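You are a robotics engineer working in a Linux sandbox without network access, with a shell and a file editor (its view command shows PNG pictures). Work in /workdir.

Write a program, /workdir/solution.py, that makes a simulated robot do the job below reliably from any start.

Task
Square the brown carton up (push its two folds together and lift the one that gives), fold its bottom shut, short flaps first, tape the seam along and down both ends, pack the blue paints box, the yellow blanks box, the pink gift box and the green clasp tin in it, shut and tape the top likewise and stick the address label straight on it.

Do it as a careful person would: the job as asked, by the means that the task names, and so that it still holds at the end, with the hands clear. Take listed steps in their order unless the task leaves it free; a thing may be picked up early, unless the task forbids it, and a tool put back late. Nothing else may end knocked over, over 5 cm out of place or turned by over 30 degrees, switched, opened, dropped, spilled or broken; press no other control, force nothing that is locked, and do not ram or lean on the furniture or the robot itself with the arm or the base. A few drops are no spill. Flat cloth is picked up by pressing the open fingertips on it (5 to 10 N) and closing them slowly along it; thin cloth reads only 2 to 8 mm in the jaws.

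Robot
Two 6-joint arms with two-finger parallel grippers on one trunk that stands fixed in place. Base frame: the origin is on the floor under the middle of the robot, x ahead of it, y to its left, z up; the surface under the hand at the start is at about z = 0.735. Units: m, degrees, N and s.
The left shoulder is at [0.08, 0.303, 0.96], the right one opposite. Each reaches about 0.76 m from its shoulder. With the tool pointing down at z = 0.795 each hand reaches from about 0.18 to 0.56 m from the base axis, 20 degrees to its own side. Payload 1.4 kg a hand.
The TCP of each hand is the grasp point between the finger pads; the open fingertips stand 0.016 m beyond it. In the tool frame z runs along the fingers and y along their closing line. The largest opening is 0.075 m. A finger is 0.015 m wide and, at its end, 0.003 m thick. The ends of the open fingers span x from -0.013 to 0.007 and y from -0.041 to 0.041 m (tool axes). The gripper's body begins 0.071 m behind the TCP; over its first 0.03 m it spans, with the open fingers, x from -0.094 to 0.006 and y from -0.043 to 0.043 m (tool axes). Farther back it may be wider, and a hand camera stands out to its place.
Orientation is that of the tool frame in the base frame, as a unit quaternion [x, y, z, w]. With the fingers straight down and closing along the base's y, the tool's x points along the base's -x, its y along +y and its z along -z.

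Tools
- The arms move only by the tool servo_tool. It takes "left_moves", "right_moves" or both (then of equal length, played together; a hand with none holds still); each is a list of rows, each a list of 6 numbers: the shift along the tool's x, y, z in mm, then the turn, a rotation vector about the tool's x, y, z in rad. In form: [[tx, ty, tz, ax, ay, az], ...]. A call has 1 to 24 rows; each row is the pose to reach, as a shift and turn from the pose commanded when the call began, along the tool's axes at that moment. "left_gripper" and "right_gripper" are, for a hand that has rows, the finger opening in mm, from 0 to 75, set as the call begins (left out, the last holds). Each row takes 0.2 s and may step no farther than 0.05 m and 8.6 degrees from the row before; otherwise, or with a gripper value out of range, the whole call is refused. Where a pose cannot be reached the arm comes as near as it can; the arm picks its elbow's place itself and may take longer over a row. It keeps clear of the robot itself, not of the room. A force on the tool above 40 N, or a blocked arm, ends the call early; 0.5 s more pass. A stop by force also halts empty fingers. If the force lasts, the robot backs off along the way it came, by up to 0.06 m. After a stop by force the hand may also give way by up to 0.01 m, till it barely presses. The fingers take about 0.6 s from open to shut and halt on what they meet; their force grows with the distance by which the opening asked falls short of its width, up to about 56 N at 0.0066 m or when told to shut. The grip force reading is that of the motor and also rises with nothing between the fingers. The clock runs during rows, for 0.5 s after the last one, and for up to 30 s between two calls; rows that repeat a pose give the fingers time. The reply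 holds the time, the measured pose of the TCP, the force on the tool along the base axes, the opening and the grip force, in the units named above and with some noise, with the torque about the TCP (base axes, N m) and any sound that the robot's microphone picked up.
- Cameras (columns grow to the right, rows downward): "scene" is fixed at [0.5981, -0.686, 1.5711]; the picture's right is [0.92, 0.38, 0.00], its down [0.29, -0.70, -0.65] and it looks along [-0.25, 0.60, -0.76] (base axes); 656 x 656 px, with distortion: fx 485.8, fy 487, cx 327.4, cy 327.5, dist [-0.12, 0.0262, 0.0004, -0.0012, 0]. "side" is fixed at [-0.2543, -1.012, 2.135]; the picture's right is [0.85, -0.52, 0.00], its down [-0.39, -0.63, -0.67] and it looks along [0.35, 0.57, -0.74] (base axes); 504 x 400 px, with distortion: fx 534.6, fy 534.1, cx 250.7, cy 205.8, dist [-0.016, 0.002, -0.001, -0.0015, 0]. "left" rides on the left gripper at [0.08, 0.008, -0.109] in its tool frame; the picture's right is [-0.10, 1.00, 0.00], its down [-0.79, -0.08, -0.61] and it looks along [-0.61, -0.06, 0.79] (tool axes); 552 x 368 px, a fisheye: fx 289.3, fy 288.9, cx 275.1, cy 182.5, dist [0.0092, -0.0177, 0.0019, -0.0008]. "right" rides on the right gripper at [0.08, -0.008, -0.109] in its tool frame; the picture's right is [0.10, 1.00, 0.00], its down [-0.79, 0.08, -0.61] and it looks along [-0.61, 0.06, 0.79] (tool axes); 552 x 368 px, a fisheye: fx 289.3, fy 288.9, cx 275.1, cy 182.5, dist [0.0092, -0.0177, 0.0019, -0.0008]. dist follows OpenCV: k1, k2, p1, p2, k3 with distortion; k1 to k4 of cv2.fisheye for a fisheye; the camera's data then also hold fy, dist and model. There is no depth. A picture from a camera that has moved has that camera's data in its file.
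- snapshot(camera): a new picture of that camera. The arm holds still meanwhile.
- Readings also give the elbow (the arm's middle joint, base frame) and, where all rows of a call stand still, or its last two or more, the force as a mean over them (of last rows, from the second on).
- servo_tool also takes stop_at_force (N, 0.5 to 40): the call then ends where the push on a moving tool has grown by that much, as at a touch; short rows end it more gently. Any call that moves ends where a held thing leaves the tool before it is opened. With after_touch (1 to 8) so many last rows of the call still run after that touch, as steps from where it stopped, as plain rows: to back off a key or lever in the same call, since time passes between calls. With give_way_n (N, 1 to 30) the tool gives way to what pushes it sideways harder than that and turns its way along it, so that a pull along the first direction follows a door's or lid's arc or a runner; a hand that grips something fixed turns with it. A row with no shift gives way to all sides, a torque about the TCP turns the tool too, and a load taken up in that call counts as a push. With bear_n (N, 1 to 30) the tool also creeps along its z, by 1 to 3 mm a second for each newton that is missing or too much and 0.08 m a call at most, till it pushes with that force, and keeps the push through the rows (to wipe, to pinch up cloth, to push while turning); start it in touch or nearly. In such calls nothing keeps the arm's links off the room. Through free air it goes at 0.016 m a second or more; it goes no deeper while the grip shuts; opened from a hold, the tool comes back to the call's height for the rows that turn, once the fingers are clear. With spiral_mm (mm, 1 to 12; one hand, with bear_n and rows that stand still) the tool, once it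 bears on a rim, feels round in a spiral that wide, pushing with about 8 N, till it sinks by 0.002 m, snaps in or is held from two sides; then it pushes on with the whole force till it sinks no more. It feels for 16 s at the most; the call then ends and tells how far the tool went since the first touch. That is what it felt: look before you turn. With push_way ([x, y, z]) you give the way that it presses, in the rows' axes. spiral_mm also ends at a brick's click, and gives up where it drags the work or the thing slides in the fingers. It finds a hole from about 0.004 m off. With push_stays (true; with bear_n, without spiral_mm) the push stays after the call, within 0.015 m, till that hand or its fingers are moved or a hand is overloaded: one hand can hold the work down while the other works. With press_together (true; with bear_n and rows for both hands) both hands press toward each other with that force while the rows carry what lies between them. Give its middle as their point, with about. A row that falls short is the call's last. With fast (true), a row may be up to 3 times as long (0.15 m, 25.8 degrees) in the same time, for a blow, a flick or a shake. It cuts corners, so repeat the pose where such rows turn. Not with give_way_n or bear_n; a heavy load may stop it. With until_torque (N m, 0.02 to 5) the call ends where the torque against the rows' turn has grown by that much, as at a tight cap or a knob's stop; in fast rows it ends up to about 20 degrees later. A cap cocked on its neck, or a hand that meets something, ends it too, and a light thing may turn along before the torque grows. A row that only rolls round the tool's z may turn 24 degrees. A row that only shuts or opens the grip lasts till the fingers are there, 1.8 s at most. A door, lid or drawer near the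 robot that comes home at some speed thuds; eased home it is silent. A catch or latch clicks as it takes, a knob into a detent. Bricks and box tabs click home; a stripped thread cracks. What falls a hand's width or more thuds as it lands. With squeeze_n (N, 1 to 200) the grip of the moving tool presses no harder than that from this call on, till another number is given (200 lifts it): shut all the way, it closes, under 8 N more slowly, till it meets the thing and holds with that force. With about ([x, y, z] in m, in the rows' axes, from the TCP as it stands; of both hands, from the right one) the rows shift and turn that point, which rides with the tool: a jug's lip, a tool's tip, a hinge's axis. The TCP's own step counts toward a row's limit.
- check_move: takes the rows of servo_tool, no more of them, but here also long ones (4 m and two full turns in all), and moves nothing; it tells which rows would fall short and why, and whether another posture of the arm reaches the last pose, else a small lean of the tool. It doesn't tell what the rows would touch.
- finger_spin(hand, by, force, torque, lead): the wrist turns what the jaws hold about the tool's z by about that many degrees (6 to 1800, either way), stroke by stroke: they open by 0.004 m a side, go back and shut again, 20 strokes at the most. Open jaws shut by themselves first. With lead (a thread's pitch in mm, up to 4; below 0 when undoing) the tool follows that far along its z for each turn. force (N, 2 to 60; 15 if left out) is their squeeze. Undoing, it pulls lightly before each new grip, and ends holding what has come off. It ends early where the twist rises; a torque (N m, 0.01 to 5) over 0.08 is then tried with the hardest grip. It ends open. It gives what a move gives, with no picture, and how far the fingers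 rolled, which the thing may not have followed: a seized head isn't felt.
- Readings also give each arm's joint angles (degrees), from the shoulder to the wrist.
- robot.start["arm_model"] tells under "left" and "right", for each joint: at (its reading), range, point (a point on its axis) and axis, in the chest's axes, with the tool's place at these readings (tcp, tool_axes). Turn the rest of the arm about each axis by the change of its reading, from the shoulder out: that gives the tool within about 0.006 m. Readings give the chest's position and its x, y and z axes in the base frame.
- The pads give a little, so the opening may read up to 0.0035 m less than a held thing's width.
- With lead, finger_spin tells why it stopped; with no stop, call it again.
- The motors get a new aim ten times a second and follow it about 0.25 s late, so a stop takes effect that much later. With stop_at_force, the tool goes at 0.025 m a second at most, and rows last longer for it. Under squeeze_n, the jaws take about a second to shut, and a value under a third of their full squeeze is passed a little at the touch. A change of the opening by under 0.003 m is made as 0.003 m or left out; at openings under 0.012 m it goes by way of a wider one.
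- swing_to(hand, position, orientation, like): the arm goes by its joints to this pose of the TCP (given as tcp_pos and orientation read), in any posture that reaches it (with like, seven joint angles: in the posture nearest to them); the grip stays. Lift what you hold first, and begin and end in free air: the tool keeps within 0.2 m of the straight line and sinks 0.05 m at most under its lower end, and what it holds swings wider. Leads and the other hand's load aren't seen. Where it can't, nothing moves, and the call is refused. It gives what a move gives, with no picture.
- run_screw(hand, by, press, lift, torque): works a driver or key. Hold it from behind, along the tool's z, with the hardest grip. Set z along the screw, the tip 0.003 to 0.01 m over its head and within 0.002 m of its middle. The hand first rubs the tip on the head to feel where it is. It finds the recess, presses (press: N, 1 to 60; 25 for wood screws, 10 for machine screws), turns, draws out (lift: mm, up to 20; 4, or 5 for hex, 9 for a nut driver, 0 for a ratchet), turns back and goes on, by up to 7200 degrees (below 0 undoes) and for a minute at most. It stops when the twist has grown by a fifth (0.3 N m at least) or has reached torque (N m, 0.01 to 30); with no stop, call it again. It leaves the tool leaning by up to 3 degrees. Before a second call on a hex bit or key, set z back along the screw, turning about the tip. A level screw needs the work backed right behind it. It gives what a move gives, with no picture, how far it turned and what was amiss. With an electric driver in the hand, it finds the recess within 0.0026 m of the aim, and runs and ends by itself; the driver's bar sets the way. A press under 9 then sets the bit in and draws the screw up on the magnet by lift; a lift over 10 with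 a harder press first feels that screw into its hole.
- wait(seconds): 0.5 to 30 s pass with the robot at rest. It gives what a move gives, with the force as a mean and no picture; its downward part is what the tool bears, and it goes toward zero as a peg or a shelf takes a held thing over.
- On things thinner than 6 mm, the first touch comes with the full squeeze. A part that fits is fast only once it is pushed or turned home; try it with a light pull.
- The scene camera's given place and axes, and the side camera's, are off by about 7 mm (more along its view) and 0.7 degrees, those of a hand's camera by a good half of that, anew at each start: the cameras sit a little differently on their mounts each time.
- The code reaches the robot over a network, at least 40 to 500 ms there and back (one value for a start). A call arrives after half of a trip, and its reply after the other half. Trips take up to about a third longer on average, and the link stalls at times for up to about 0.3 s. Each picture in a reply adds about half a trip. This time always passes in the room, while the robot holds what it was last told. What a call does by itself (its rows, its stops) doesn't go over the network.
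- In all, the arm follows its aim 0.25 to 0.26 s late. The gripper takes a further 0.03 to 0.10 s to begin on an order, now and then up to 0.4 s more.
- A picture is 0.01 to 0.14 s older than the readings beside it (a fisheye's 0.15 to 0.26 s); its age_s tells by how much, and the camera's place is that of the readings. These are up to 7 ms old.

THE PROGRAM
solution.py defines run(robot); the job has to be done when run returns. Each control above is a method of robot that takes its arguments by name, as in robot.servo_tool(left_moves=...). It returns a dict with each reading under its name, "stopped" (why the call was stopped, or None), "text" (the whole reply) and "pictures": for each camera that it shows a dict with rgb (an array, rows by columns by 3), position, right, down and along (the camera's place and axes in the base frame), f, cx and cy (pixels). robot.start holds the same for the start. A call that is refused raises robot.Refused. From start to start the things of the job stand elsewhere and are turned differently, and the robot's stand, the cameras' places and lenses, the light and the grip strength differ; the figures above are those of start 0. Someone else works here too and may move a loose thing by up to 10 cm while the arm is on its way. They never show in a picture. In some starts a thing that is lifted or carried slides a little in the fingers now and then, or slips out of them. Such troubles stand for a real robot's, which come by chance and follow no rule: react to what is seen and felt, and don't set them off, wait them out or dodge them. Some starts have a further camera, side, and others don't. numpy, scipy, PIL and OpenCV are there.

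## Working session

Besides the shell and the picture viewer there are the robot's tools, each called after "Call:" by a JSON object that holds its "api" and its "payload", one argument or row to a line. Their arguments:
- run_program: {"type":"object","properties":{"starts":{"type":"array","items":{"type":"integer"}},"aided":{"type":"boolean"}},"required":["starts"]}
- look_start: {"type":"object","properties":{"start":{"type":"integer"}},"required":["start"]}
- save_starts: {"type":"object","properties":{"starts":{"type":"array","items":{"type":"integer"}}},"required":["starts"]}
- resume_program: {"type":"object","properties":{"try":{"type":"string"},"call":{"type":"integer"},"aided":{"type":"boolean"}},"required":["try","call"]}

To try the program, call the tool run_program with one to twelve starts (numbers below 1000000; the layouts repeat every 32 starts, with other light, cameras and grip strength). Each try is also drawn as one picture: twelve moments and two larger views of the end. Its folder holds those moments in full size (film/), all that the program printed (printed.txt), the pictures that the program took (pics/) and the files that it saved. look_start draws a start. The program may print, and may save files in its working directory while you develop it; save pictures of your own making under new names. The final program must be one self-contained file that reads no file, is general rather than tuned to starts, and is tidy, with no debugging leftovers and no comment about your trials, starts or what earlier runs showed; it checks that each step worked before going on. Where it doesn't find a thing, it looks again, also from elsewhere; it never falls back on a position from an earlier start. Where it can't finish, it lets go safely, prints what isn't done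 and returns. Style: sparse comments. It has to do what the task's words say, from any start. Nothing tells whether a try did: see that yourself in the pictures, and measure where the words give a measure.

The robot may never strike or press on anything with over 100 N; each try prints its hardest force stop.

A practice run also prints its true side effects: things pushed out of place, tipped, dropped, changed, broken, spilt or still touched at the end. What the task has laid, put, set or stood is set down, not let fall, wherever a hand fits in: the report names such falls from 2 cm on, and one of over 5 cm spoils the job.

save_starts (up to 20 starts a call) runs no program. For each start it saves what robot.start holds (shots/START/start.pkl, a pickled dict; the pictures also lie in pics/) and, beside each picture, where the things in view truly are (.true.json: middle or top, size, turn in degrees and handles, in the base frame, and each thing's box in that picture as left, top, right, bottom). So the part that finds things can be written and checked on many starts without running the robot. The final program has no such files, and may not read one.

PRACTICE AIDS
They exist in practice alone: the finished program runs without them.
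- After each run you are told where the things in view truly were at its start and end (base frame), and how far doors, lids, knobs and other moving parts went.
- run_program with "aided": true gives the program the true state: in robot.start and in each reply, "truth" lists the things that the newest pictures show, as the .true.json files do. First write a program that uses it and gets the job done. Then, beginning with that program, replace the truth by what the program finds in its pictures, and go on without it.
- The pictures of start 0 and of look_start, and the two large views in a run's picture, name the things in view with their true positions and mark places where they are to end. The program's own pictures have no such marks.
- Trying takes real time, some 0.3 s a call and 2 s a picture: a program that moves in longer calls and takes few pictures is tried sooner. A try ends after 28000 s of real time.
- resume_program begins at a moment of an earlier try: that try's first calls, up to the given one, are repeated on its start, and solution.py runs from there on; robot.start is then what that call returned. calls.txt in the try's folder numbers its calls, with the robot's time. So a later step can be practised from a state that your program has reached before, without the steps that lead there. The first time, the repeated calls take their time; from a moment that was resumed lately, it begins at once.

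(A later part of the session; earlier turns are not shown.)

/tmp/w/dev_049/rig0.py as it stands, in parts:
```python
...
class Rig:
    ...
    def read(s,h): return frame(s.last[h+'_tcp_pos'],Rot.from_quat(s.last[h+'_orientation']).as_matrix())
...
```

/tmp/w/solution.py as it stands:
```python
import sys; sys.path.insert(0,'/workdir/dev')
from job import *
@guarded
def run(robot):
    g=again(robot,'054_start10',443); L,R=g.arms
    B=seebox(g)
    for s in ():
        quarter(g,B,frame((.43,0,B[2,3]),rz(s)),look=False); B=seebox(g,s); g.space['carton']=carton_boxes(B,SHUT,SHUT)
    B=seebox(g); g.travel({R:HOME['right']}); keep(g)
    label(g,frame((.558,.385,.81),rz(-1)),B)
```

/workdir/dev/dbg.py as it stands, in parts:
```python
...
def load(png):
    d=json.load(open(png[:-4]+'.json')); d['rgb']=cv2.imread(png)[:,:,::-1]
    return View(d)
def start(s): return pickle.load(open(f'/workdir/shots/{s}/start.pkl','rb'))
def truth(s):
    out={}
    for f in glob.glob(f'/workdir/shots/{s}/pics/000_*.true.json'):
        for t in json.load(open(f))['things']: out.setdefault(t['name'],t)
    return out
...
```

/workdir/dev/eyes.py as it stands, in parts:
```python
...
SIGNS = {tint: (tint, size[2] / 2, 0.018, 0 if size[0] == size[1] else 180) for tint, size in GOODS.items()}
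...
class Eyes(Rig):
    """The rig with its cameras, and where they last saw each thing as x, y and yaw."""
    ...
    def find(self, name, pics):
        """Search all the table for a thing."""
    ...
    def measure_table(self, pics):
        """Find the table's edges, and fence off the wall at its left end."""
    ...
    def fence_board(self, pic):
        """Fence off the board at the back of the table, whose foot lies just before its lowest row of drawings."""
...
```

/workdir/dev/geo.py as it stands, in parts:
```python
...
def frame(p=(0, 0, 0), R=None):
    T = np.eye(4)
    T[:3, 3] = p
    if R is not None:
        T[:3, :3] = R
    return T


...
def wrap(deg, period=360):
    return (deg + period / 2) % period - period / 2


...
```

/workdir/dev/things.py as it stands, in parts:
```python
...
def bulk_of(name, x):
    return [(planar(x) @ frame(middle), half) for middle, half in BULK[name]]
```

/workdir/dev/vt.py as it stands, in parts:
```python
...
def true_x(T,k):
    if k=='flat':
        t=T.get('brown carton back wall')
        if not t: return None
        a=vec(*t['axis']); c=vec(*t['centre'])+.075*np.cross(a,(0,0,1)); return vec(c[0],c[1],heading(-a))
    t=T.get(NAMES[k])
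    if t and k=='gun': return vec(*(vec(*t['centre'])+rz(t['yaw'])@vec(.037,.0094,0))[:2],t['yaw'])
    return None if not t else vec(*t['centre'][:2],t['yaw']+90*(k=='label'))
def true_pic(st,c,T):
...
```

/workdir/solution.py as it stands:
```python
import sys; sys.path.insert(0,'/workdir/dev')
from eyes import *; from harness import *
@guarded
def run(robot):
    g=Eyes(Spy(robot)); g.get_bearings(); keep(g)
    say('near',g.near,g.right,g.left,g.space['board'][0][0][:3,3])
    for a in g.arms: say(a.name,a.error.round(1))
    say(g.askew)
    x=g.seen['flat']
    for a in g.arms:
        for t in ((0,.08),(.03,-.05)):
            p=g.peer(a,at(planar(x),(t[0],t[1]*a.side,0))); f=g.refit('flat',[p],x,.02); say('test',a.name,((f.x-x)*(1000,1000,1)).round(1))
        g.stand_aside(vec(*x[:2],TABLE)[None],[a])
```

View /workdir/start0/pics/000_scene.png

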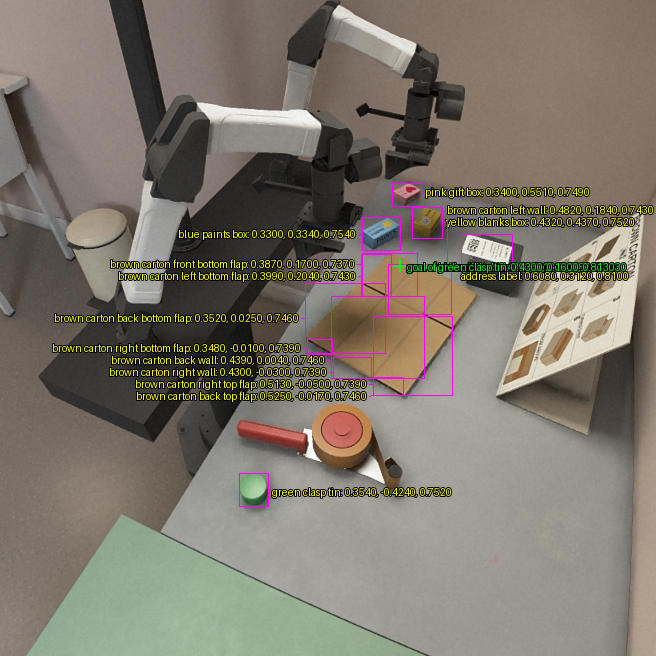

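```bash
cd /workdir; for r in 027 028 029 045 046 050 051 052 053 054 055 056 057; do f=$(ls -d runs/${r}* | head -1); echo; echo "#### $f"; head -c 2500 $f/solution.py | tail -n +4; done; ls runs/057_start10 runs/057_start10/film | head -40
```

```text
#### runs/027_start10
def run(robot):
    g=again(robot,'025_start10',70); L,R=g.arms; O=vec(0,0,0)
    B=tbox(g); HS={L:hinge(B,'+x'),R:hinge(B,'-x')}
    def short(a,r=.06,lean=25,gap=.003): return {L:on_flap(HS[L],a,r,.025,lean,0,1,gap),R:on_flap(HS[R],a,r,.025,lean,5,-1,gap)}
    for a,l in ((142,12),):
        g.move(short(a,.058,l),step=.008,push={k:-3.5*normal(H,a) for k,H in HS.items()}); rep(g,a,L,R); snap(g)
    g.move(short(110,.05,15),step=.015,push={L:O,R:O}); g.move({a:a.within(T) for a,T in short(80,.03,25,gap=.085).items()}); snap(g); keep(g)
    B=tbox(g); HN,HF=hinge(B,'+y'),hinge(B,'-y'); L.contact=vec(-.003,.025,.016)
    def long(a,b,gap=.002,h=0):
        r=np.interp(a,(30,90),(.06,.05)); rr=np.interp(b,(45,90),(.06,.045))
        return {L:up(tip(arc(HF,a,r,.055,gap),B[:3,:3]@down(180,55),L.contact),h),R:up(tip(arc(HN,b,rr,.015,gap),HN[:3,:3]@down(180,55)),h)}
    g.travel(long(0,0,.02,.05),left_gripper=50); g.move(long(0,0,.02)); snap(g)
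    for a,b in ((10,20),(30,45),(60,75),(90,90)):
        g.move(long(a,b),step=.008,push={L:-normal(HF,a)*min(a/12,5),R:-normal(HN,b)*min(b/12,5)}); rep(g,a,L,R); snap(g)
    keep(g)
    g.move({L:L.goal},push={L:vec(0,0,-9)},rows=2)
    g.move({R:shifted(R.goal,(-.03,-.04,.06))},push={R:O}); snap(g); keep(g)

#### runs/028_start10
def run(robot):
    g=again(robot,'025_start10',70); L,R=g.arms; O=vec(0,0,0)
    B=tbox(g); HS={L:hinge(B,'+x'),R:hinge(B,'-x')}
    def short(a,r=.06,lean=25,gap=.003): return {L:on_flap(HS[L],a,r,.025,lean,0,1,gap),R:on_flap(HS[R],a,r,.025,lean,5,-1,gap)}
    for a,l in ((142,12),):
        g.move(short(a,.058,l),step=.008,push={k:-3.5*normal(H,a) for k,H in HS.items()}); rep(g,a,L,R); snap(g)
    g.move(short(110,.05,15),step=.015,push={L:O,R:O}); g.move({a:a.within(T) for a,T in short(80,.03,25,gap=.085).items()}); snap(g); keep(g)
    B=tbox(g); HN,HF=hinge(B,'+y'),hinge(B,'-y'); L.contact=vec(-.003,.025,.016)
    def long(a,b,gap=.002,h=0):
        r=np.interp(a,(30,90),(.06,.05)); rr=np.interp(b,(45,90),(.06,.045))
        return {L:up(tip(arc(HF,a,r,.055,gap),B[:3,:3]@down(180,55),L.contact),h),R:up(tip(arc(HN,b,rr,.015,gap),HN[:3,:3]@down(180,55)),h)}
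    g.travel(long(0,0,.02,.05),left_gripper=50); g.move(long(0,0,.02)); snap(g)
    for a,b in ((10,20),(30,45),(60,75),(90,90)):
        g.move(long(a,b),step=.008,push={L:-normal(HF,a)*min(a/12,5),R:-normal(HN,b)*min(b/12,5)}); rep(g,a,L,R); snap(g)
    keep(g)
    g.move({L:L.goal},push={L:vec(0,0,-9)},rows=2)
    g.move({R:shifted(R.goal,(-.03,-.04,.06))},push={R:O}); snap(g); keep(g)

#### runs/029_start10
def run(robot):
    g=again(robot,'025_start10',70); L,R=g.arms; O=vec(0,0,0)
    B=tbox(g); HS={L:hinge(B,'+x'),R:hinge(B,'-x')}
    def short(a,r=.06,lean=25,gap=.003): return {L:on_flap(HS[L],a,r,.025,lean,0,1,gap),R:on_flap(HS[R],a,r,.025,lean,5,-1,gap)}
    for a,l in ((150,8),(172,-10)):
        g.move(short(a,.058,l),step=.008,push={k:-4.5*normal(H,a) for k,H in HS.items()}); rep(g,a,L,R); snap(g)
    g.move(short(110,.05,15),step=.015,push={L:O,R:O}); g.move({a:a.within(T) for a,T in short(80,.03,25,gap=.085).items()}); snap(g); keep(g)
    B=tbox(g); HN,HF=hinge(B,'+y'),hinge(B,'-y')
    def long(a,gap=.003,h=0):
        r=np.interp(a,(45,90),(.055,.045))
        return {L:up(tip(arc(HF,a,r,0,gap),B[:3,:3]@rx(22)@down(180,50)),h),R:up(tip(arc(HN,a,r,0,gap),HN[:3,:3]@down(180,50)),h)}
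    g.travel(long(0,.025,.05),right_gripper=70); g.move(long(0,.025)); snap(g)
    for a in (15,40,65,90):
        g.move(long(a),step=.008,push={L:-normal(HF,a)*a/22,R:-normal(HN,a)*a/22}); rep(g,a,L,R); snap(g)
    g.move(long(40,.02),push={L:O,R:O},step=.015); snap(g); keep(g)
    B=tbox(g); hold=lambda h:B@tip((.055,0,.053+h),down(180,55))
    g.move({R:shifted(R.goal,(-.05,-.10,.04)),L:up(L.goal,.03)}); g.move({L:hold(.07)},left_gripper=72); g.move({L:hold(.035)},step=.01)
    g.move({L:hold(0)},push={L:vec(0,0,-10)},step=.008); rep(g,'hold',L); snap(g); keep(g)

#### runs/045_start10
def run(robot):
    g=again(robot,'039_start10',123); L,R=g.arms
    B=seebox(g); say(B[:3,3])
    tape_pass(g,B,0,True); snap(g); keep(g)
    if g.robot.truth['brown carton front bottom flap']['now']<84: return
    G=frame((0.55,-0.40,0.764),rz(-82))
    g.move({R:gun_at(at(B,(-.2,0,.11)),119,115)@REVERSED})
    g.travel({R:up(G@REVERSED,.17)}); g.move({R:up(G@REVERSED,.07)}); lay_gun(g,G,REVERSED); tr(g,'red tape gun')
    g.move({R:frame((.33,-.25,.98),down(0,20))})
    B=seebox(g); keep(g)
    quarter(g,B,frame(B[:3,3],rz(40))); B=seebox(g,40); keep(g)
    quarter(g,B,frame(B[:3,3],rz(-55))); B=seebox(g); keep(g)

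#### runs/046_start10
def run(robot):
    g=again(robot,'045_start10',189); L,R=g.arms
    B=seebox(g); say(B[:3,3],heading(B[:3,0]))
    hold=lambda h:tip(at(B,(.07,0,.053+h)),B[:3,:3]@down(180,30))
    g.move({L:L.within(up(L.goal,.03)),R:frame((.33,-.25,.98),down(0,20))}); g.travel({L:hold(.04)},left_gripper=50); g.move({L:hold(0)},step=.012); g.move({L:hold(0)},rows=2,push={L:-UP*12})
    G=frame((0.546,-0.41,0.764),rz(-85)); s=heading(B[:3,0])
    say(take_gun(g,G,REVERSED)); g.move({R:up(R.goal,.1)}); g.travel({R:gun_at(at(B,(-.19,0,.1)),s,120)@REVERSED}); keep(g)
    B=seebox(g); tape_pass(g,B,0,False); snap(g); keep(g)
    G=frame((0.55,-0.40,0.764),rz(-82))
    g.move({R:gun_at(at(B,(-.2,0,.11)),s,115)@REVERSED})
    g.travel({R:up(G@REVERSED,.17)}); g.move({R:up(G@REVERSED,.07)}); lay_gun(g,G,REVERSED); tr(g,'red tape gun')
    g.move({L:L.goal},rows=2,push={L:O}); g.move({R:frame((.40,-.25,.98),down(0,20)),L:L.within(shifted(L.goal,B[:3,0]*.09+UP*.03))})
    B=seebox(g); keep(g); c=B[:3,3]
    roll(g,c,heading(B[:3,0]),True,vec(.45,0,0)); tr(g,'brown carton'); keep(g)
    roll(g,vec(.45,0,0),heading(B[:3,0]),False,vec(.45,0,0)); tr(g,'brown carton'); keep(g)

#### runs/050_start10
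def run(robot):
    g=again(robot,'048_start10',232); L,R=g.arms
    B=seebox(g); W=frame((.425,.01,TABLE),rz(112)); flip(g,B,W)
    g.travel({L:frame((.33,.33,.95),down(0)),R:frame((.33,-.28,.95),down(0))}); B=upright(g); say(B[:3,3]); keep(g)
    for name,a in (('blue paints box',((-.035,-.057,-.058),.037,30,15)),('yellow blanks box',((-.04,-.061,-.063),-.037,30,-15)),('pink gift box',((0,.003,.0),-.037,-4,-15,.02)),('green clasp tin',((.025,.028,.022),.028,10,6))):
        B=upright(g); g.space['carton']=carton_boxes(B,low=SHUT); pack(g,name,B,*a); keep(g)
        if 'pink' in name: g.travel({L:frame((.33,.33,.95),down(0))})
    g.travel({R:frame((.33,-.28,.95),down(0))}); snap(g); keep(g)

#### runs/051_start10
def run(robot):
    g=again(robot,'050_start10',232) if 0 else again(robot,'048_start10',232); L,R=g.arms
    B=seebox(g); s=heading(B[:3,0]); F=frame((*B[:2,3],TABLE),rz(s))@frame((0,-.077,0)); g.space['carton']=carton_boxes(B,SHUT)
    sq=lambda s,f:{k:-k.side*(rz(s)@vec(1,0,0))*f for k in g.arms}
    def where(t):
        snap(g,q=1); T=g.robot.truth; c=(vec(*T['brown carton left wall']['centre'])+vec(*T['brown carton right wall']['centre']))/2; a=T['brown carton']
        Rm=rz(a['yaw']+180)@rx(a['tilt']-90); say(g.robot.n,t,'tilt',a['tilt']-90,'c',c,[((at(k.pose,TIP)-c)@Rm*1000).round(0) for k in g.arms],[k.pressing.round(1) for k in g.arms],[T[k]['now'] for k in T if 'top flap' in k])
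    P0=at(F,(0,.13,.128)); g.travel(pivots(g,P0,s,.022),left_gripper=0,right_gripper=0); g.settle(L,R)
    g.move(pivots(g,P0,s),step=.008,push=sq(s,1)); g.move(pivots(g,P0,s),rows=2,push=sq(s,4)); where('clasp')
    for z,a in ((.15,118),(.17,108),(.185,98),(.20,98),(.22,98)):
        g.move(pivots(g,vec(.42,0,TABLE+z),a),step=.012,push=sq(a,4)); where(z)
    P=vec(.42,0,TABLE+.22)
    for f in (3,2.2):
        g.move(pivots(g,P,98),rows=2,push=sq(98,f)); where(f)
    g.move(pivots(g,P,98),rows=2,push=sq(98,4))
    for a in (25,50):
        g.move({k:frame(P)@frame(R=turn(rz(98)@vec(1,0,0),a))@frame(-P)@T for k,T in pivots(g,P,98).items()}); where(('turn',a))

#### runs/052_start10
def run(robot):
    g=again(robot,'048_start10',232); L,R=g.arms
    B=seebox(g); W=frame((.425,.01,TABLE),rz(112)); flip(g,B,W)
    g.travel({L:frame((.33,.33,.95),down(0)),R:frame((.33,-.28,.95),down(0))}); B=upright(g); say(B[:3,3]); keep(g)
    if B[2,3]>.8: return
    for name,a in (('blue paints box',((-.035,-.057,-.058),.037,30,15)),('yellow blanks box',((-.04,-.061,-.063),-.037,30,-15)),('pink gift box',((0,.003,.0),-.037,-4,-15,.02)),('green clasp tin',((.025,.028,.022),.028,10,6))):
        B=upright(g); g.space['carton']=carton_boxes(B,low=SHUT); pack(g,name,B,*a); keep(g)
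        if 'pink' in name: g.travel({L:frame((.33,.33,.95),down(0))})
    g.travel({R:frame((.33,-.28,.95),down(0))}); snap(g); keep(g)

#### runs/053_start10
def run(robot):
    g=again(robot,'052_start10',304); L,R=g.arms
    for name,a in (('pink gift box',((0,.003,.0),-.037,-4,-15,.015)),('green clasp tin',((.025,.028,.022),.028,10,6))):
        B=upright(g); g.space['carton']=carton_boxes(B,low=SHUT); pack(g,name,B,*a); keep(g)
        if 'pink' in name: g.travel({L:frame((.33,.33,.95),down(0))})
    B=upright(g); shut_short(g,B,130); keep(g); shut_long(g,seebox); keep(g)

#### runs/054_start10
def run(robot):
    g=again(robot,'053_start10',402); L,R=g.arms; G=frame((.526,-.398,.764),rz(-83))
    for k in (0,1):
        fetch(g,G); B=seebox(g); g.space['carton']=carton_boxes(B,SHUT,SHUT); g.travel({R:gun_at(at(B,(-.17,0,.1)),heading(B[:3,0]),115)@REVERSED})
        tape_pass(g,B,0,not k); snap(g); park(g,G); snap(g); keep(g); G=gun_now(g)
        if k: break
        B=seebox(g); quarter(g,B,frame(B[:3,3],rz(25)),look=False); B=seebox(g,25)
        quarter(g,B,frame((.43,0,B[2,3]),rz(-68)),look=False); B=seebox(g); g.space['carton']=carton_boxes(B,SHUT,SHUT)
        hold=lambda h:tip(at(B,(.07,0,.053+h)),B[:3,:3]@down(180,30))
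        g.travel({L:hold(.04)},left_gripper=50); g.move({L:hold(0)},step=.012); g.move({L:hold(0)},rows=2,push={L:-UP*12}); keep(g)
    g.move({L:L.goal},rows=2,push={L:O}); g.move({L:L.within(up(L.goal,.04))}); B=seebox(g); keep(g)
    label(g,frame((.558,.385,.81),rz(-1)),B)

#### runs/055_start10
def run(robot):
    g=again(robot,'054_start10',443); L,R=g.arms
    B=seebox(g)
    for s in (42,-48,-68):
        quarter(g,B,frame((.43,0,B[2,3]),rz(s)),look=False); B=seebox(g,s); g.space['carton']=carton_boxes(B,SHUT,SHUT)
    B=seebox(g); g.travel({R:HOME['right']}); keep(g)
    label(g,frame((.558,.385,.81),rz(-1)),B)

#### runs/056_start10
def run(robot):
    g=again(robot,'053_start10',402); L,R=g.arms; G=frame((.526,-.398,.764),rz(-83))
    fetch(g,G); B=seebox(g); g.space['carton']=carton_boxes(B,SHUT,SHUT); X=B[:3,0]; s=heading(X); g.grasp=REVERSED
    g.travel({R:gun_at(at(B,(-.15,0,.093)),s,115)@REVERSED}); snap(g,q=1)
    g.grasp=inv(true_gun(g,R.pose@inv(g.grasp)))@R.pose; load(R,g.grasp); keep(g)
    def go(x,z,b,F=O,**k): g.move({R:gun_at(at(B,(x,0,z+.053)),s,b)@g.grasp,L:L.goal},push={R:F,L:-UP*14-X*(F@X)},**k)
    where=lambda:at(inv(B),at(R.pose,R.contact))-(0,0,.053)
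    def ro(t):
        snap(g,q=1); T=true_gun(g,R.pose@inv(g.grasp))
        say(g.robot.n,t,'roller',(where()*1000).round(0),'true',((at(inv(B),at(T,ROLLER))-(0,0,.053))*1000).round(0),'P',(R.pressing@B[:3,:3]).round(1),'F',(R.force@B[:3,:3]).round(1),g.robot.truth['red tape gun']['n']==g.robot.n,g.robot.truth['brown carton']['centre'])
    b=112; go(-.15,-.046,b); ro('near'); go(-.124,-.046,b,X*1.5,step=.012); x=where()[0]; ro('touch')
    for F in (2.5,3.5,4.5,5.5,7,9):
        go(x,-.046,b,X*F,rows=2); ro(F); go(x,-.015,b,X*F+UP*.5,step=.007); rip='rip' in g.robot.last['text']; ro('up')
        if rip: break
        go(x-.012,-.015,b); go(x-.012,-.046,b); go(x,-.046,b,X)
    keep(g)
    for z in (-.004,.004,.012): go(x,z,b,X*3+UP*.5,step=.005); ro('edge')
    go(-.09,.012,b,X-UP*2,step=.008); ro('over'); go(-.08,.012,b,X-UP*5,step=.005); ro('top'); go(-.02,.012,100,X*.5-UP*5,step=.009); ro('top')

#### runs/057_start10
def run(robot):
    g=again(robot,'056_start10',410); L,R=g.arms; G=frame((.526,-.398,.764),rz(-83))
    B=seebox(g); g.space['carton']=carton_boxes(B,SHUT,SHUT); X=B[:3,0]; s=heading(X)
    def go(x,z,b,F=O,**k): g.move({R:gun_at(at(B,(x,0,z+.053)),s,b)@g.grasp,L:L.goal},push={R:F,L:-UP*14-X*(F@X)},**k)
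    where=lambda:at(inv(B),at(R.pose,R.contact))-(0,0,.053)
    def ro(t):
        snap(g,q=1); T=true_gun(g,R.pose@inv(g.grasp))
        say(g.robot.n,t,'roller',(where()*1000).round(0),'true',((at(inv(B),at(T,ROLLER))-(0,0,.053))*1000).round(0),'P',(R.pressing@B[:3,:3]).round(1),'F',(R.force@B[:3,:3]).round(1),g.robot.truth['red tape gun']['n']==g.robot.n,g.robot.truth['brown carton']['centre'])
    b=112; go(-.15,-.046,b); ro('near'); go(-.124,-.046,b,X*1.5,step=.012); x=where()[0]; ro('touch')
    for F in (3.3,4,4.7,5.5,7,9):
        go(x,-.046,b,X*F,rows=2); ro(F); go(x,-.015,b,X*F+UP*.5,step=.007); rip='heard: rip' in g.robot.last['text']; ro('up')
        if rip: break
        go(x-.012,-.015,b); go(x-.012,-.046,b); go(x,-.046,b,X)
    keep(g)
    for z in (-.004,.004,.012): go(x,z,b,X*3+UP*.5,step=.005); ro('edge')
    go(-.09,.012,b,X-UP*2,step=.008); ro('over'); go(-.08,.012,b,X-UP*5,step=.005); ro('top'); go(-.02,.012,100,X*.5-UP*5,step=.009); ro('top')
runs/057_start10:
calls.txt
ck
film
film.png
log.txt
pics
printed.txt
snaps
solution.py
trace.txt

runs/057_start10/film:
00_579s.png
01_596s.png
02_599s.png
03_603s.png
04_609s.png
05_616s.png
06_627s.png
07_634s.png
08_642s.png
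09_644s.png
10_648s.png
11_651s.png
```

View /workdir/runs/057_start10/film.png

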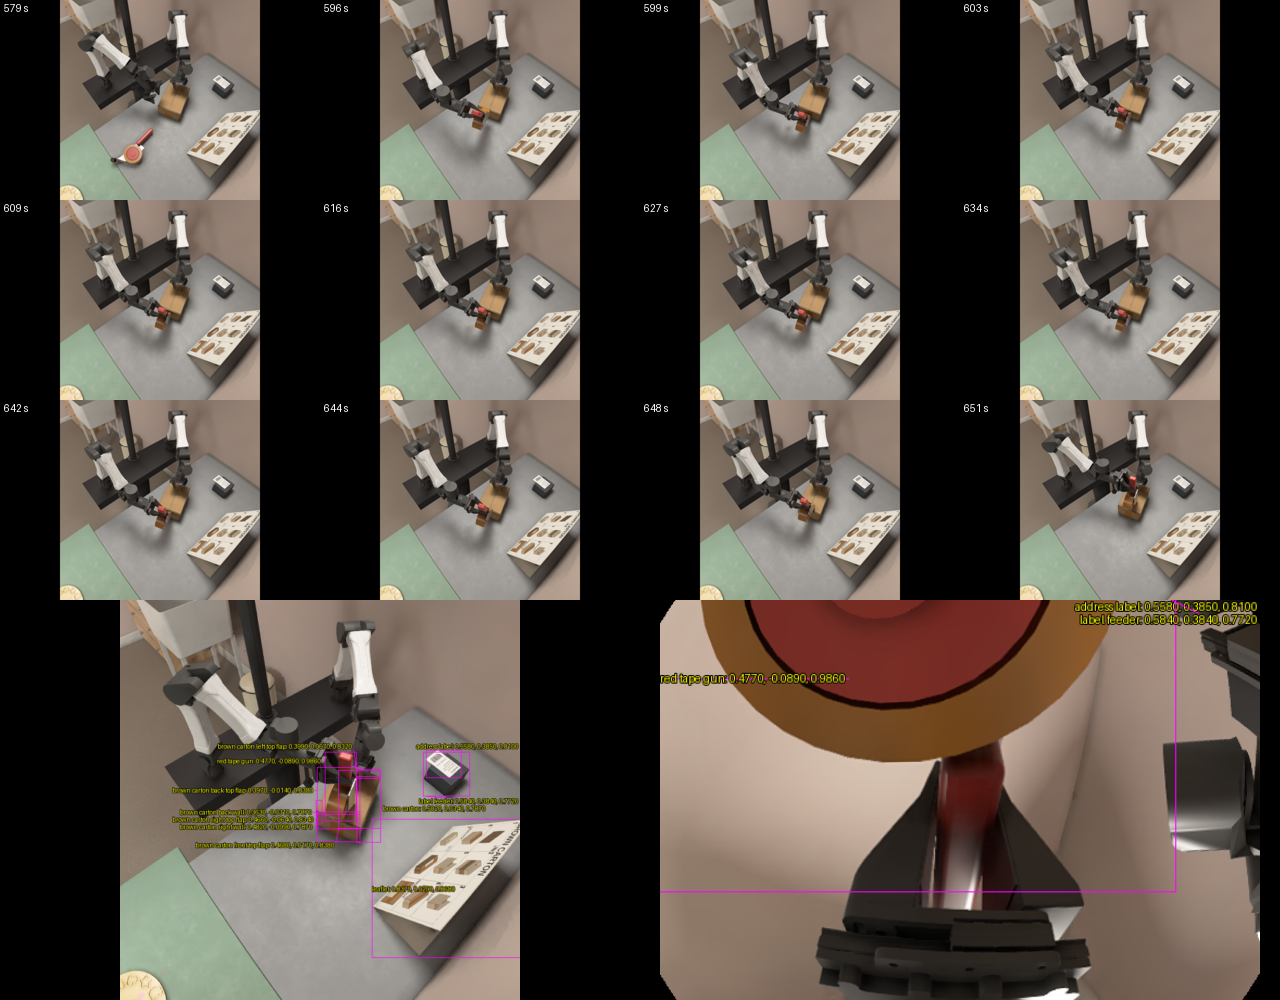

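```bash
cd /workdir; cat runs/057_start10/log.txt | cut -c1-220 | head -30; cat runs/057_start10/printed.txt | head -20 | cut -c1-600; python3 -c "
import json
t=json.load(open('shots/0/pics/'+sorted(__import__('os').listdir('shots/0/pics'))[0].replace('.json','').replace('.png','').replace('left','scene')+'.true.json'))
for x in (t if isinstance(t,list) else t.get('things',t)): print({k:v for k,v in x.items() if k!='box'})
"
```

```text
411  C[0.502, 0.034, 0.787] y-64 t90 btfk=90.5 bwk=88.6 ftf=90.1 ltf=93.7 lw=91.4 rtf=91.5 rw=91.4
413 near roller [-144.    7.  -54.] true [-164.    5.  -61.] P [-0.2 -0.3  0.5] F [-1.2 -0.6 -1.3] True [0.502, 0.034, 0.787]
415 touch roller [-111.    4.  -46.] true [-125.    6.  -56.] P [0.  1.3 0.8] F [-2.2 -5.  -7.6] True [0.502, 0.034, 0.787]
417 3.3 roller [-107.    0.  -44.] true [-124.    4.  -54.] P [ 2.8  0.7 -0. ] F [-6.5 -4.4 -7.1] True [0.502, 0.034, 0.787]
419 up roller [-109.   -4.   -9.] true [-124.    4.  -22.] P [2.7 1.7 0.7] F [-3.1  0.5 -8.4] True [0.502, 0.034, 0.787]
  [422] servo_tool None ['heard: rip']
424 4 roller [-107.   -1.  -42.] true [-124.    3.  -52.] P [3.  1.9 0.9] F [-5.5 -3.9 -6.4] True [0.502, 0.034, 0.787]
  [425] servo_tool None ['heard: snap, rip']
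426 up roller [-108.   -1.  -12.] true [-123.    6.  -25.] P [3.  2.5 1.8] F [-2.9  0.4 -8.1] True [0.502, 0.034, 0.787]
  [430] servo_tool None ['heard: snap, rip']
431 4.7 roller [-106.    2.  -45.] true [-123.    5.  -55.] P [3.8 1.6 0.8] F [-5.9 -2.7 -5.6] True [0.502, 0.034, 0.787]
  [432] servo_tool None ['heard: snap, rip']
433 up roller [-107.   -1.  -13.] true [-124.    5.  -27.] P [3.6 2.6 1.8] F [-3.8  0.5 -8.9] True [0.502, 0.034, 0.787]
  [435] servo_tool None ['heard: snap']
  [437] servo_tool None ['heard: rip']
438 5.5 roller [-106.    1.  -43.] true [-124.    4.  -54.] P [4.6 1.1 0.1] F [-6.4 -3.7 -8. ] True [0.502, 0.034, 0.787]
  [439] servo_tool None ['heard: snap, rip']
440 up roller [-106.    0.  -13.] true [-123.    7.  -26.] P [4.6 1.4 1. ] F [-4.5  0.4 -8.2] True [0.502, 0.034, 0.787]
  [442] servo_tool None ['heard: snap']
  [444] servo_tool None ['heard: rip']
445 7 roller [-104.    1.  -43.] true [-123.    5.  -53.] P [5.7 1.8 0.6] F [-8.1 -4.2 -6.8] True [0.502, 0.034, 0.787]
  [446] servo_tool None ['heard: snap, rip']
447 up roller [-105.    1.  -14.] true [-124.    9.  -28.] P [5.6 2.5 1.7] F [-6.  -0.2 -8.5] True [0.502, 0.034, 0.787]
  [449] servo_tool None ['heard: snap']
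  [451] servo_tool None ['heard: rip']
452 9 roller [-102.    2.  -44.] true [-124.    5.  -55.] P [7.6 1.5 0.1] F [-9.  -1.5 -5.3] True [0.502, 0.034, 0.787]
  [453] servo_tool None ['heard: snap, rip']
454 up roller [-101.    3.  -13.] true [-124.    9.  -30.] P [7.5 1.7 1. ] F [-8.4  0.2 -8.6] True [0.502, 0.034, 0.787]
  [456] servo_tool None ['heard: snap']
== checkpoint 457 
{'name': 'brown carton', 'centre': [0.474, 0.15, 0.737], 'size': [0.22, 0.101, 0.004], 'yaw': -104.0, 'tilt': 0, 'foot_top_z': [0.735, 0.738]}
{'name': 'blue paints box', 'centre': [0.33, 0.334, 0.754], 'size': [0.095, 0.045, 0.038], 'yaw': -118.0, 'tilt': 0, 'foot_top_z': [0.735, 0.773]}
{'name': 'brown carton inside', 'top': [0.43, 0.16, 0.813], 'size': [0.208, 0.138], 'yaw': -104.0}
{'name': 'yellow blanks box', 'centre': [0.432, 0.437, 0.752], 'size': [0.085, 0.05, 0.034], 'yaw': 83.0, 'tilt': 0, 'foot_top_z': [0.735, 0.769]}
{'name': 'pink gift box', 'centre': [0.34, 0.551, 0.749], 'size': [0.07, 0.05, 0.028], 'yaw': -115.0, 'tilt': 0, 'foot_top_z': [0.735, 0.763]}
{'name': 'green clasp tin', 'centre': [0.354, -0.424, 0.752], 'size': [0.047, 0.047, 0.034], 'yaw': -178.0, 'tilt': 0, 'foot_top_z': [0.735, 0.769]}
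{'name': 'address label', 'centre': [0.608, 0.312, 0.81], 'size': [0.076, 0.114, 0.0], 'yaw': -91.0, 'tilt': 0, 'foot_top_z': [0.809, 0.811]}
{'name': 'brown carton back bottom flap', 'centre': [0.352, 0.025, 0.746], 'handles': [[0.315, -0.003, 0.746]], 'moves': 'turns', 'axis': [-0.23, -0.97, 0.0], 'pivot': [0.389, 0.016, 0.746], 'now': 0.0, 'shut_open': [90.0, 0.0]}
{'name': 'brown carton right bottom flap', 'centre': [0.348, -0.01, 0.739], 'handles': [[0.324, 0.02, 0.739]], 'moves': 'turns', 'axis': [0.23, 0.97, -0.03], 'pivot': [0.385, -0.019, 0.739], 'now': -0.0, 'shut_open': [90.0, 0.0]}
{'name': 'brown carton left bottom flap', 'centre': [0.399, 0.204, 0.743], 'handles': [[0.365, 0.187, 0.744]], 'moves': 'turns', 'axis': [-0.23, -0.97, 0.03], 'pivot': [0.436, 0.195, 0.743], 'now': 0.0, 'shut_open': [90.0, 0.0]}
{'name': 'brown carton back wall', 'centre': [0.439, 0.004, 0.746], 'moves': 'turns', 'axis': [-0.97, 0.23, 0.0], 'pivot': [0.413, -0.103, 0.744], 'now': 178.0, 'shut_open': [90.0, 0.0]}
{'name': 'brown carton right wall', 'centre': [0.43, -0.03, 0.739], 'moves': 'turns', 'axis': [-0.97, 0.23, 0.0], 'pivot': [0.448, 0.043, 0.738], 'now': 2.0, 'shut_open': [90.0, 0.0]}
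{'name': 'brown carton front bottom flap', 'centre': [0.387, 0.17, 0.737], 'handles': [[0.367, 0.212, 0.737]], 'moves': 'turns', 'axis': [0.23, 0.97, 0.0], 'pivot': [0.424, 0.161, 0.737], 'now': 0.0, 'shut_open': [90.0, 0.0]}
{'name': 'brown carton left wall', 'centre': [0.482, 0.184, 0.743], 'moves': 'turns', 'axis': [-0.97, 0.23, 0.0], 'pivot': [0.464, 0.111, 0.744], 'now': 2.0, 'shut_open': [90.0, 0.0]}
{'name': 'brown carton right top flap', 'centre': [0.513, -0.05, 0.739], 'handles': [[0.542, -0.057, 0.739]], 'moves': 'turns', 'axis': [-0.23, -0.97, 0.03], 'pivot': [0.476, -0.041, 0.739], 'now': -0.0, 'shut_open': [90.0, 0.0]}
{'name': 'brown carton back top flap', 'centre': [0.525, -0.017, 0.746], 'handles': [[0.554, -0.024, 0.746]], 'moves': 'turns', 'axis': [0.23, 0.97, 0.0], 'pivot': [0.488, -0.008, 0.746], 'now': 0.0, 'shut_open': [90.0, 0.0]}
```

```bash
cd /workdir; cat runs/*/log.txt | grep -E '^\s+\[[0-9]+\] ' | sed -E 's/^\s+\[[0-9]+\] //; s/[0-9]+(\.[0-9]+)?/N/g' | sort | uniq -c | sort -rn | cut -c1-420 | head -40; grep -h "out of reach" runs/058*/log.txt | cut -c1-500 | head -5; head -5 runs/057_start10/calls.txt | cut -c1-200
```

```text
     28 servo_tool None ['heard: rip']
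     19 servo_tool stopped in row N (left hand): the arm was blocked (hand on something outside); the commanded pose is now the measured one []
     11 servo_tool None ['heard: snap']
      9 servo_tool None ['heard: rip, rip']
      7 servo_tool None ['right hand out of reach, approached as far as the arm can: row N (row N: the arm would meet the other arm; short by N m and N degrees)']
      7 servo_tool None ['heard: snap, rip']
      5 servo_tool None ['stops so far: N']
      4 servo_tool stopped in row N (right hand): the arm was blocked; the commanded pose is now the measured one []
      3 servo_tool stopped in row N (left hand): the force on the tool passed its limit at N N (the readings are from after the stop); the commanded pose is now the measured one []
      2 wait None ['stops so far: N']
      2 servo_tool stopped in row N (right hand): the force on the tool passed its limit at N N (the readings are from after the stop); the commanded pose is now the measured one []
      2 servo_tool stopped in row N (right hand): the arm was blocked (hand on something outside); the commanded pose is now the measured one []
      2 servo_tool stopped in row N (left hand): the arm was blocked; the commanded pose is now the measured one []
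      2 servo_tool None ['left hand out of reach, approached as far as the arm can: row N (row N: the arm would meet the other arm; short by N m and N degrees)']
      1 servo_tool stopped in row N (right hand): the force on the tool changed by as much as was asked; the commanded pose now lies on the row's line, as far along as the tool got []
      1 servo_tool stopped in row N (right hand): the arm was blocked; the commanded pose is now the measured one ['stops so far: N', 'stopped in row N (right hand): the arm was blocked; the commanded pose is now the measured one']
      1 servo_tool stopped in row N (right hand): the arm was blocked (hand on something outside); the commanded pose is now the measured one ['stops so far: N', 'stopped in row N (right hand): the arm was blocked (hand on something outside); the commanded pose is now the measured one']
      1 servo_tool stopped in row N (left hand): the held thing left the tool; the commanded pose is now the measured one []
      1 servo_tool None ['the right forearm leant on something, up to N N']
      1 servo_tool None ["right hand out of reach, approached as far as the arm can: row N (row N: the arm would meet the robot's body; short by N m and N degrees)"]
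      1 servo_tool None ["left hand out of reach, approached as far as the arm can: row N (row N: the arm would meet the robot's body; short by N m and N degrees)"]
  [53] servo_tool None ['right hand out of reach, approached as far as the arm can: row 12 (row 12: the arm would meet the other arm; short by 0.005 m and 3.0 degrees)']
  [56] servo_tool None ['right hand out of reach, approached as far as the arm can: row 3 (row 3: the arm would meet the other arm; short by 0.009 m and 7.0 degrees)']
  [84] servo_tool None ['right hand out of reach, approached as far as the arm can: row 4 (row 4: the arm would meet the other arm; short by 0.008 m and 1.0 degrees)']
  [54] servo_tool None ['right hand out of reach, approached as far as the arm can: row 8 (row 8: the arm would meet the other arm; short by 0.004 m and 2.0 degrees)']
  [57] servo_tool None ['right hand out of reach, approached as far as the arm can: row 1 (row 1: the arm would meet the other arm; short by 0.005 m and 5.0 degrees)']
1 2.7 s servo_tool
2 4.4 s servo_tool
3 5.9 s servo_tool
4 7.6 s servo_tool
5 11.3 s servo_tool
```

```bash
cd /workdir; cat tools/maps.py; cat dev/dbg.py | head -14; cat dev/plan.py | head -30; ls v | tail -30 | tr '\n' ' '
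```

```text
import sys; sys.path.insert(0,'/workdir/dev')
from dbg import *
from see0 import *
ims=[]
for s in range(int(sys.argv[1]),int(sys.argv[2])):
    st=start(s); 
    gx,gy=np.meshgrid(np.linspace(.95,.1,213),np.linspace(.75,-.75,376),indexing='ij')
    acc=[]
    for c in ('side','scene'):
        v=View(st['pictures'][c]); uv=v.pixel(np.dstack([gx,gy,np.full_like(gx,TABLE)]))
        acc.append(cv2.remap(v.rgb[:,:,::-1],uv.astype(np.float32),None,cv2.INTER_LINEAR))
    im=acc[1].copy()
    px=lambda p:(int((.75-p[1])*250),int((.95-p[0])*250))
    for n,t in truth(s).items():
        if 'size' in t and 'centre' in t:
            c=vec(*t['centre']); R=rz(t['yaw']); a,b=t['size'][:2]
            if n=='brown carton': c=c+R@vec(0.075,0,0); a,b=.37,.254
            P=[px(c+R@vec(i*a/2,j*b/2,0)) for i,j in ((1,1),(1,-1),(-1,-1),(-1,1))]
            cv2.polylines(im,[np.array(P)],True,(0,255,0),1,cv2.LINE_AA)
    for x in (.2,.4,.6,.8): cv2.line(im,px((x,.75)),px((x,.72)),(255,255,0)); cv2.line(im,px((x,.01)),px((x,-.01)),(255,255,0))
    text(im,str(s)); ims.append(im)
mont(ims,'v/a.png',4)
import json, glob, pickle, os, numpy as np, cv2
from geo import *
def load(png):
    d=json.load(open(png[:-4]+'.json')); d['rgb']=cv2.imread(png)[:,:,::-1]
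    return View(d)
def start(s): return pickle.load(open(f'/workdir/shots/{s}/start.pkl','rb'))
def truth(s):
    out={}
    for f in glob.glob(f'/workdir/shots/{s}/pics/000_*.true.json'):
        for t in json.load(open(f))['things']: out.setdefault(t['name'],t)
    return out
def canvas(v,s=2): return cv2.resize(v.rgb[:,:,::-1],None,fx=s,fy=s,interpolation=cv2.INTER_CUBIC)
def line(im,v,pts,col=(0,255,0),s=2,closed=False,T=None):
    pts=np.array(pts,float)
"""offline helpers: hand point model, carton panels, clearance, drawing"""
from ex import *
def hand_points(w=0.0):
    P=[]
    for s in (-1,1):
        for t in np.linspace(0,1,14):
            z=.016-t*.087; x0=-.013-t*.081; x1=.007
            for x in np.linspace(x0,x1,2+int((x1-x0)/.008)):
                P+=[(x,s*(w/2),z),(x,s*min(w/2+.003+t*.025,max(.043,w/2+.003)),z)]
    for x in np.linspace(-.094,.006,9):
        for y in np.linspace(-.05,.05,9):
            for z in (-.071,-.086,-.101): P.append((x,y,z))
    for z in np.linspace(-.1,-.2,9):
        for a in np.radians(np.arange(0,360,30)): P.append((-.044+.036*np.cos(a),.036*np.sin(a),z))
    for t in np.linspace(0,1,8): P.append((t*.08,0,-.135+t*.026))
    for d in np.array([(i,j,k) for i in (-1,1) for j in (-1,1) for k in (-1,1)])*.014: P.append(vec(.085,0,-.115)+d)
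    return np.array(P)
def arm_points(arm,T,w=0.0):
    q=arm.angles(T); _,J,A=forward(arm.side,q); out=[at(T,hand_points(w))]
    for a,b,r in ((J[2],J[3],.03),(J[3],J[4],.035)):
        u=unit(b-a); n=A[1]; m=np.cross(u,n)
        for t in np.linspace(0,1,10):
            out.append([a+(b-a)*t+r*(np.cos(k)*n+np.sin(k)*m) for k in np.arange(8)*np.pi/4])
    return np.vstack(out)
def boxdist(P,T,half):
    d=np.abs(at(inv(T),P))-half
    return np.linalg.norm(np.maximum(d,0),axis=1)+np.minimum(d.max(1),0)
def panels(B,up=(0,0,0,0),low=(0,0,0,0)):
    """B: centre of the box, x long, z up. flap angles inward for +x,-x,+y,-y"""
    o={}
a.png b.png 
```

```bash
cd /workdir; cat > tools/layouts.py <<'EOF'
import sys; sys.path.insert(0,'/workdir/dev')
from vt import *
class Fake:
    def __init__(s,st): s.start=st
out={}
for s in range(32):
    st=start(s); T=truth(s); g=Eyes(Fake(st)); p=true_pic(st,'scene',T)
    for k in ('flat','gun','label',*GOODS):
        x=true_x(T,k)
        if x is None: print(s,'no',k); continue
        g.seen[k]=x; g.space[k]=bulk_of(k,x)
    g.measure_table([p]); g.fence_board(p)
    out[s]=(g.seen,dict(g.space),g.near,g.right,g.left)
    f=lambda k:'%3d %3d %4d'%(*(g.seen[k][:2]*100).round(),wrap(g.seen[k][2],SIGNS[k][3] or 1)) if k in g.seen else '     --     '
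    b=g.space['board'][0][0]@frame((-.1,0,-.15))
    print('%2d n%.2f l%.2f b%.2f,%.2f'%(s,g.near,g.left,b[0,3],b[1,3]),*[k[0].upper()+f(k) for k in ('flat','gun','label','blue','yellow','pink')],'T'+f('green')[:7])
pickle.dump(out,open('/workdir/dev/layouts.pkl','wb'))
EOF
python3 tools/layouts.py
```

```text
0 no gun
 0 n0.24 l0.65 b0.52,-0.29 F 46   8  -13 G     --      L 61  31   -1 B 33  33   62 Y 43  44   83 P 34  55   65 T 35 -42
1 no gun
 1 n0.34 l0.70 b0.62,-0.17 F 46  12    9 G     --      L 67  41    0 B 64  57   47 Y 50  40  -88 P 50  57   87 T 57 -36
2 no gun
 2 n0.24 l0.60 b0.51,-0.23 F 45   5   10 G     --      L 60  35    7 B 48  29    2 Y 35  31   33 P 50  42   23 T 33 -43
3 no gun
 3 n0.24 l0.54 b0.51,-0.30 F 46  -4   -3 G     --      L 61  20    2 B 33  42  -61 Y 30  18   66 P 40  26  -83 T 38 -57
4 no gun
 4 n0.39 l0.70 b0.67,-0.15 F 52   8  -14 G     --      L 78  40    8 B 55  53  -44 Y 64  38   77 P 77  20   32 T 45 -36
5 no gun
 5 n0.19 l0.55 b0.46,-0.32 F 42  -9   27 G     --      L 53  21    7 B 42  39   82 Y 27  34  -63 P 39  17  -11 T 34 -51
6 no gun
 6 n0.34 l0.65 b0.61,-0.22 F 54  15    6 G     --      L 62  47   -8 B 51  43  -13 Y 41  40  -86 P 45  55  -60 T 58 -48
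7 no flat
 7 n0.24 l0.70 b0.52,0.12 F     --      G 53 -16    2 L 59  45   23 B 35  62   71 Y 31  50   65 P 32  36   87 T 37 -32
8 no gun
 8 n0.29 l0.49 b0.56,-0.35 F 47 -10    0 G     --      L 61  23    0 B 36  40  -51 Y 35  15  -54 P 49  17   15 T 46 -54
9 no gun
 9 n0.24 l0.65 b0.61,0.08 F 40   6   -7 G     --      L 61  35    1 B 41  40  -26 Y 30  39   63 P 28  28   51 T 30 -42
10 n0.24 l0.65 b0.73,-0.02 F 42   5    0 G 48 -24    2 L 56  38    0 B 33  48  -51 Y 29  31   64 P 42  38    3 T 39 -42
11 no gun
11 n0.19 l0.49 b0.46,-0.38 F 30  -6    3 G     --      L 59  17   12 B 35  20  -11 Y 24  22  -77 P 29  34   42 T 44 -55
12 n0.19 l0.65 b0.68,0.04 F 42   6  -71 G 43 -24    2 L 51  38    0 B 29  52  -64 Y 40  45   30 P 24  33    8 T 34 -37
13 no gun
13 n0.24 l0.65 b0.56,-0.29 F 42   5    0 G     --      L 56  38    0 B 30  41  -15 Y 37  30  -82 P 46  45   -5 T 29 -45
14 no gun
14 n0.24 l0.55 b0.52,-0.30 F 44   0   -9 G     --      L 63  21   -9 B 41  41   60 Y 30  36  -73 P 38  26   30 T 34 -49
15 no gun
15 n0.34 l0.69 b0.63,-0.17 F 48  14    4 G     --      L 56  50  -27 B 72  33   12 Y 43  57   84 P 44  45   76 T 41 -38
16 no gun
16 n0.24 l0.54 b0.51,-0.27 F 37  -3    3 G     --      L 57  29   -2 B 46  27   89 Y 32  31   82 P 57  10  -61 T 49 -50
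17 no gun
17 n0.34 l0.60 b0.61,-0.26 F 52   0    0 G     --      L 66  33    0 B 58  46   66 Y 43  23  -75 P 57  36  -81 T 36 -43
18 no gun
18 n0.34 l0.50 b0.62,-0.32 F 49  -9   -6 G     --      L 71  23    2 B 60  36  -25 Y 48  15    1 P 58  17   61 T 44 -55
19 no gun
19 n0.24 l0.50 b0.62,-0.21 F 40 -16    1 G     --      L 61  19  -22 B 50  37  -58 Y 38  28   81 P 35  10  -57 T 45 -57
20 no gun
20 n0.24 l0.60 b0.52,-0.24 F 42   0    0 G     --      L 56  33    0 B 39  43    5 Y 28  30  -70 P 48  24   84 T 28 -47
21 no gun
21 n0.29 l0.50 b0.58,-0.33 F 49 -12    1 G     --      L 62  16  -21 B 43  34  -30 Y 36  15   38 P 46  14  -13 T 47 -59
22 no flat
22 n0.29 l0.59 b0.57,0.05 F     --      G 53 -29    2 L 61  33    0 B 41  49  -75 Y 36  23   17 P 48  28   71 T 33 -42
23 no gun
23 n0.24 l0.64 b0.51,-0.20 F 42   5    0 G     --      L 56  38    0 B 44  46  -56 Y 33  39  -49 P 41  30  -15 T 32 -45
24 no gun
24 n0.19 l0.70 b0.47,-0.16 F 36   8   27 G     --      L 54  44   -6 B 36  43   12 Y 27  32  -20 P 34  57  -10 T 35 -38
25 no flat
25 n0.19 l0.64 b0.47,0.12 F     --      G 43 -24    2 L 51  38    0 B 27  52   54 Y 27  36  -15 P 39  50  -67 T 35 -44
26 no gun
26 n0.24 l0.65 b0.60,-0.01 F 41   6   -9 G     --      L 56  39   -4 B 37  47   -3 Y 39  35  -64 P 61  25   39 T 39 -40
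27 n0.24 l0.65 b0.72,0.06 F 44   7   96 G 48 -24    1 L 55  44    5 B 41  36  -35 Y 60  32  -53 P 31  43  -16 T 36 -37
28 no flat
28 n0.19 l0.60 b0.47,-0.00 F     --      G 55 -23    5 L 56  32   33 B 33  43  -22 Y 27  29  -42 P 40  30   50 T 41 -44
29 no gun
29 n0.24 l0.70 b0.52,-0.19 F 38   7    9 G     --      L 60  42    4 B 48  35    2 Y 37  35   71 P 40  47  -83 T 44 -29
30 no gun
30 n0.34 l0.65 b0.61,-0.21 F 52   5    0 G     --      L 66  38    0 B 43  54   33 Y 37  41   84 P 56  35  -17 T 38 -38
31 no gun
31 n0.29 l0.60 b0.56,-0.33 F 44  -1   -2 G     --      L 63  26   27 B 39  26   71 Y 53  46  -36 P 52  29   53 T 55 -49
```

```bash
cd /workdir; python3 - <<'EOF'
import re
s=open('tools/layouts.py').read()
s=s.replace("""    for k in ('flat','gun','label',*GOODS):
        x=true_x(T,k)
        if x is None: print(s,'no',k); continue
""","""    g.measure_table([p]); side=true_pic(st,'side',T)
    for k in ('flat','gun','label',*GOODS):
        x=true_x(T,k)
        if x is None:
            f=g.find(k,[p,side]); x=f.x
            if f.support<.6: print(s,k,'weak',f.support,f.count)
""").replace("g.measure_table([p]); g.fence_board(p)","g.fence_board(p)").replace("for k in ('flat','gun','label','blue','yellow','pink')],'T'+f('green')[:7])","for k in ('flat','gun')])")
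open('tools/layouts.py','w').write(s)
EOF
python3 tools/layouts.py | paste - - | cut -c1-150
```

```text
 0 n0.24 l0.65 b0.71,0.13 F 46   8  -13 G 46 -27    9	 1 n0.34 l0.70 b0.88,0.05 F 46  12    9 G 58 -20    4
 2 n0.24 l0.60 b0.74,-0.13 F 45   5   10 G 51 -25   15	 3 n0.24 l0.54 b0.72,-0.10 F 46  -4   -3 G 54 -30   11
 4 n0.39 l0.70 b0.88,0.09 F 52   8  -14 G 69 -16   17	 5 n0.19 l0.55 b0.74,0.03 F 42  -9   27 G 49 -33   -1
 6 n0.34 l0.65 b0.76,-0.09 F 54  15    6 G 59 -26   10	 7 n0.24 l0.70 b0.72,0.12 F 50  11   12 G 53 -16    2
 8 n0.29 l0.49 b0.79,-0.12 F 47 -10    0 G 53 -39    1	 9 n0.24 l0.65 b0.64,0.06 F 40   6   -7 G 50 -23   -3
10 n0.24 l0.65 b0.73,-0.02 F 42   5    0 G 48 -24    2	11 n0.19 l0.49 b0.65,-0.15 F 30  -6    3 G 42 -40  -11
12 n0.19 l0.65 b0.68,0.04 F 42   6  -71 G 43 -24    2	13 n0.24 l0.65 b0.73,-0.01 F 42   5    0 G 48 -24    1
14 n0.24 l0.55 b0.77,-0.02 F 44   0   -9 G 55 -32  -11	15 n0.34 l0.69 b0.84,0.13 F 48  14    4 G 70 -20   -9
16 n0.24 l0.54 b0.70,0.04 F 37  -3    3 G 48 -32    9	17 n0.34 l0.60 b0.84,-0.02 F 52   0    0 G 58 -29    1
18 n0.34 l0.50 b0.84,-0.11 F 49  -9   -6 G 62 -34    5	19 n0.24 l0.50 b0.62,-0.21 F 40 -16    1 G 46 -42  -10
20 n0.24 l0.60 b0.74,0.01 F 42   0    0 G 48 -29    1	21 n0.29 l0.50 b0.79,-0.06 F 49 -12    1 G 63 -36    5
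22 n0.29 l0.59 b0.79,-0.03 F 47   0    0 G 53 -29    2	23 n0.24 l0.64 b0.74,0.05 F 42   5    0 G 48 -24    1
24 n0.19 l0.70 b0.68,0.05 F 36   8   27 G 50 -20   11	25 n0.19 l0.64 b0.69,0.04 F 44   6  -65 G 43 -24    2
26 n0.24 l0.65 b0.61,-0.08 F 41   6   -9 G 46 -26    6	27 n0.24 l0.65 b0.72,0.06 F 44   7   96 G 48 -24    1
28 n0.19 l0.60 b0.70,-0.15 F 37  -6    0 G 55 -23    5	29 n0.24 l0.70 b0.74,0.03 F 38   7    9 G 58 -16    1
30 n0.34 l0.65 b0.84,0.02 F 52   5    0 G 58 -24    1	31 n0.29 l0.60 b0.79,0.04 F 44  -1   -2 G 50 -32    5
```

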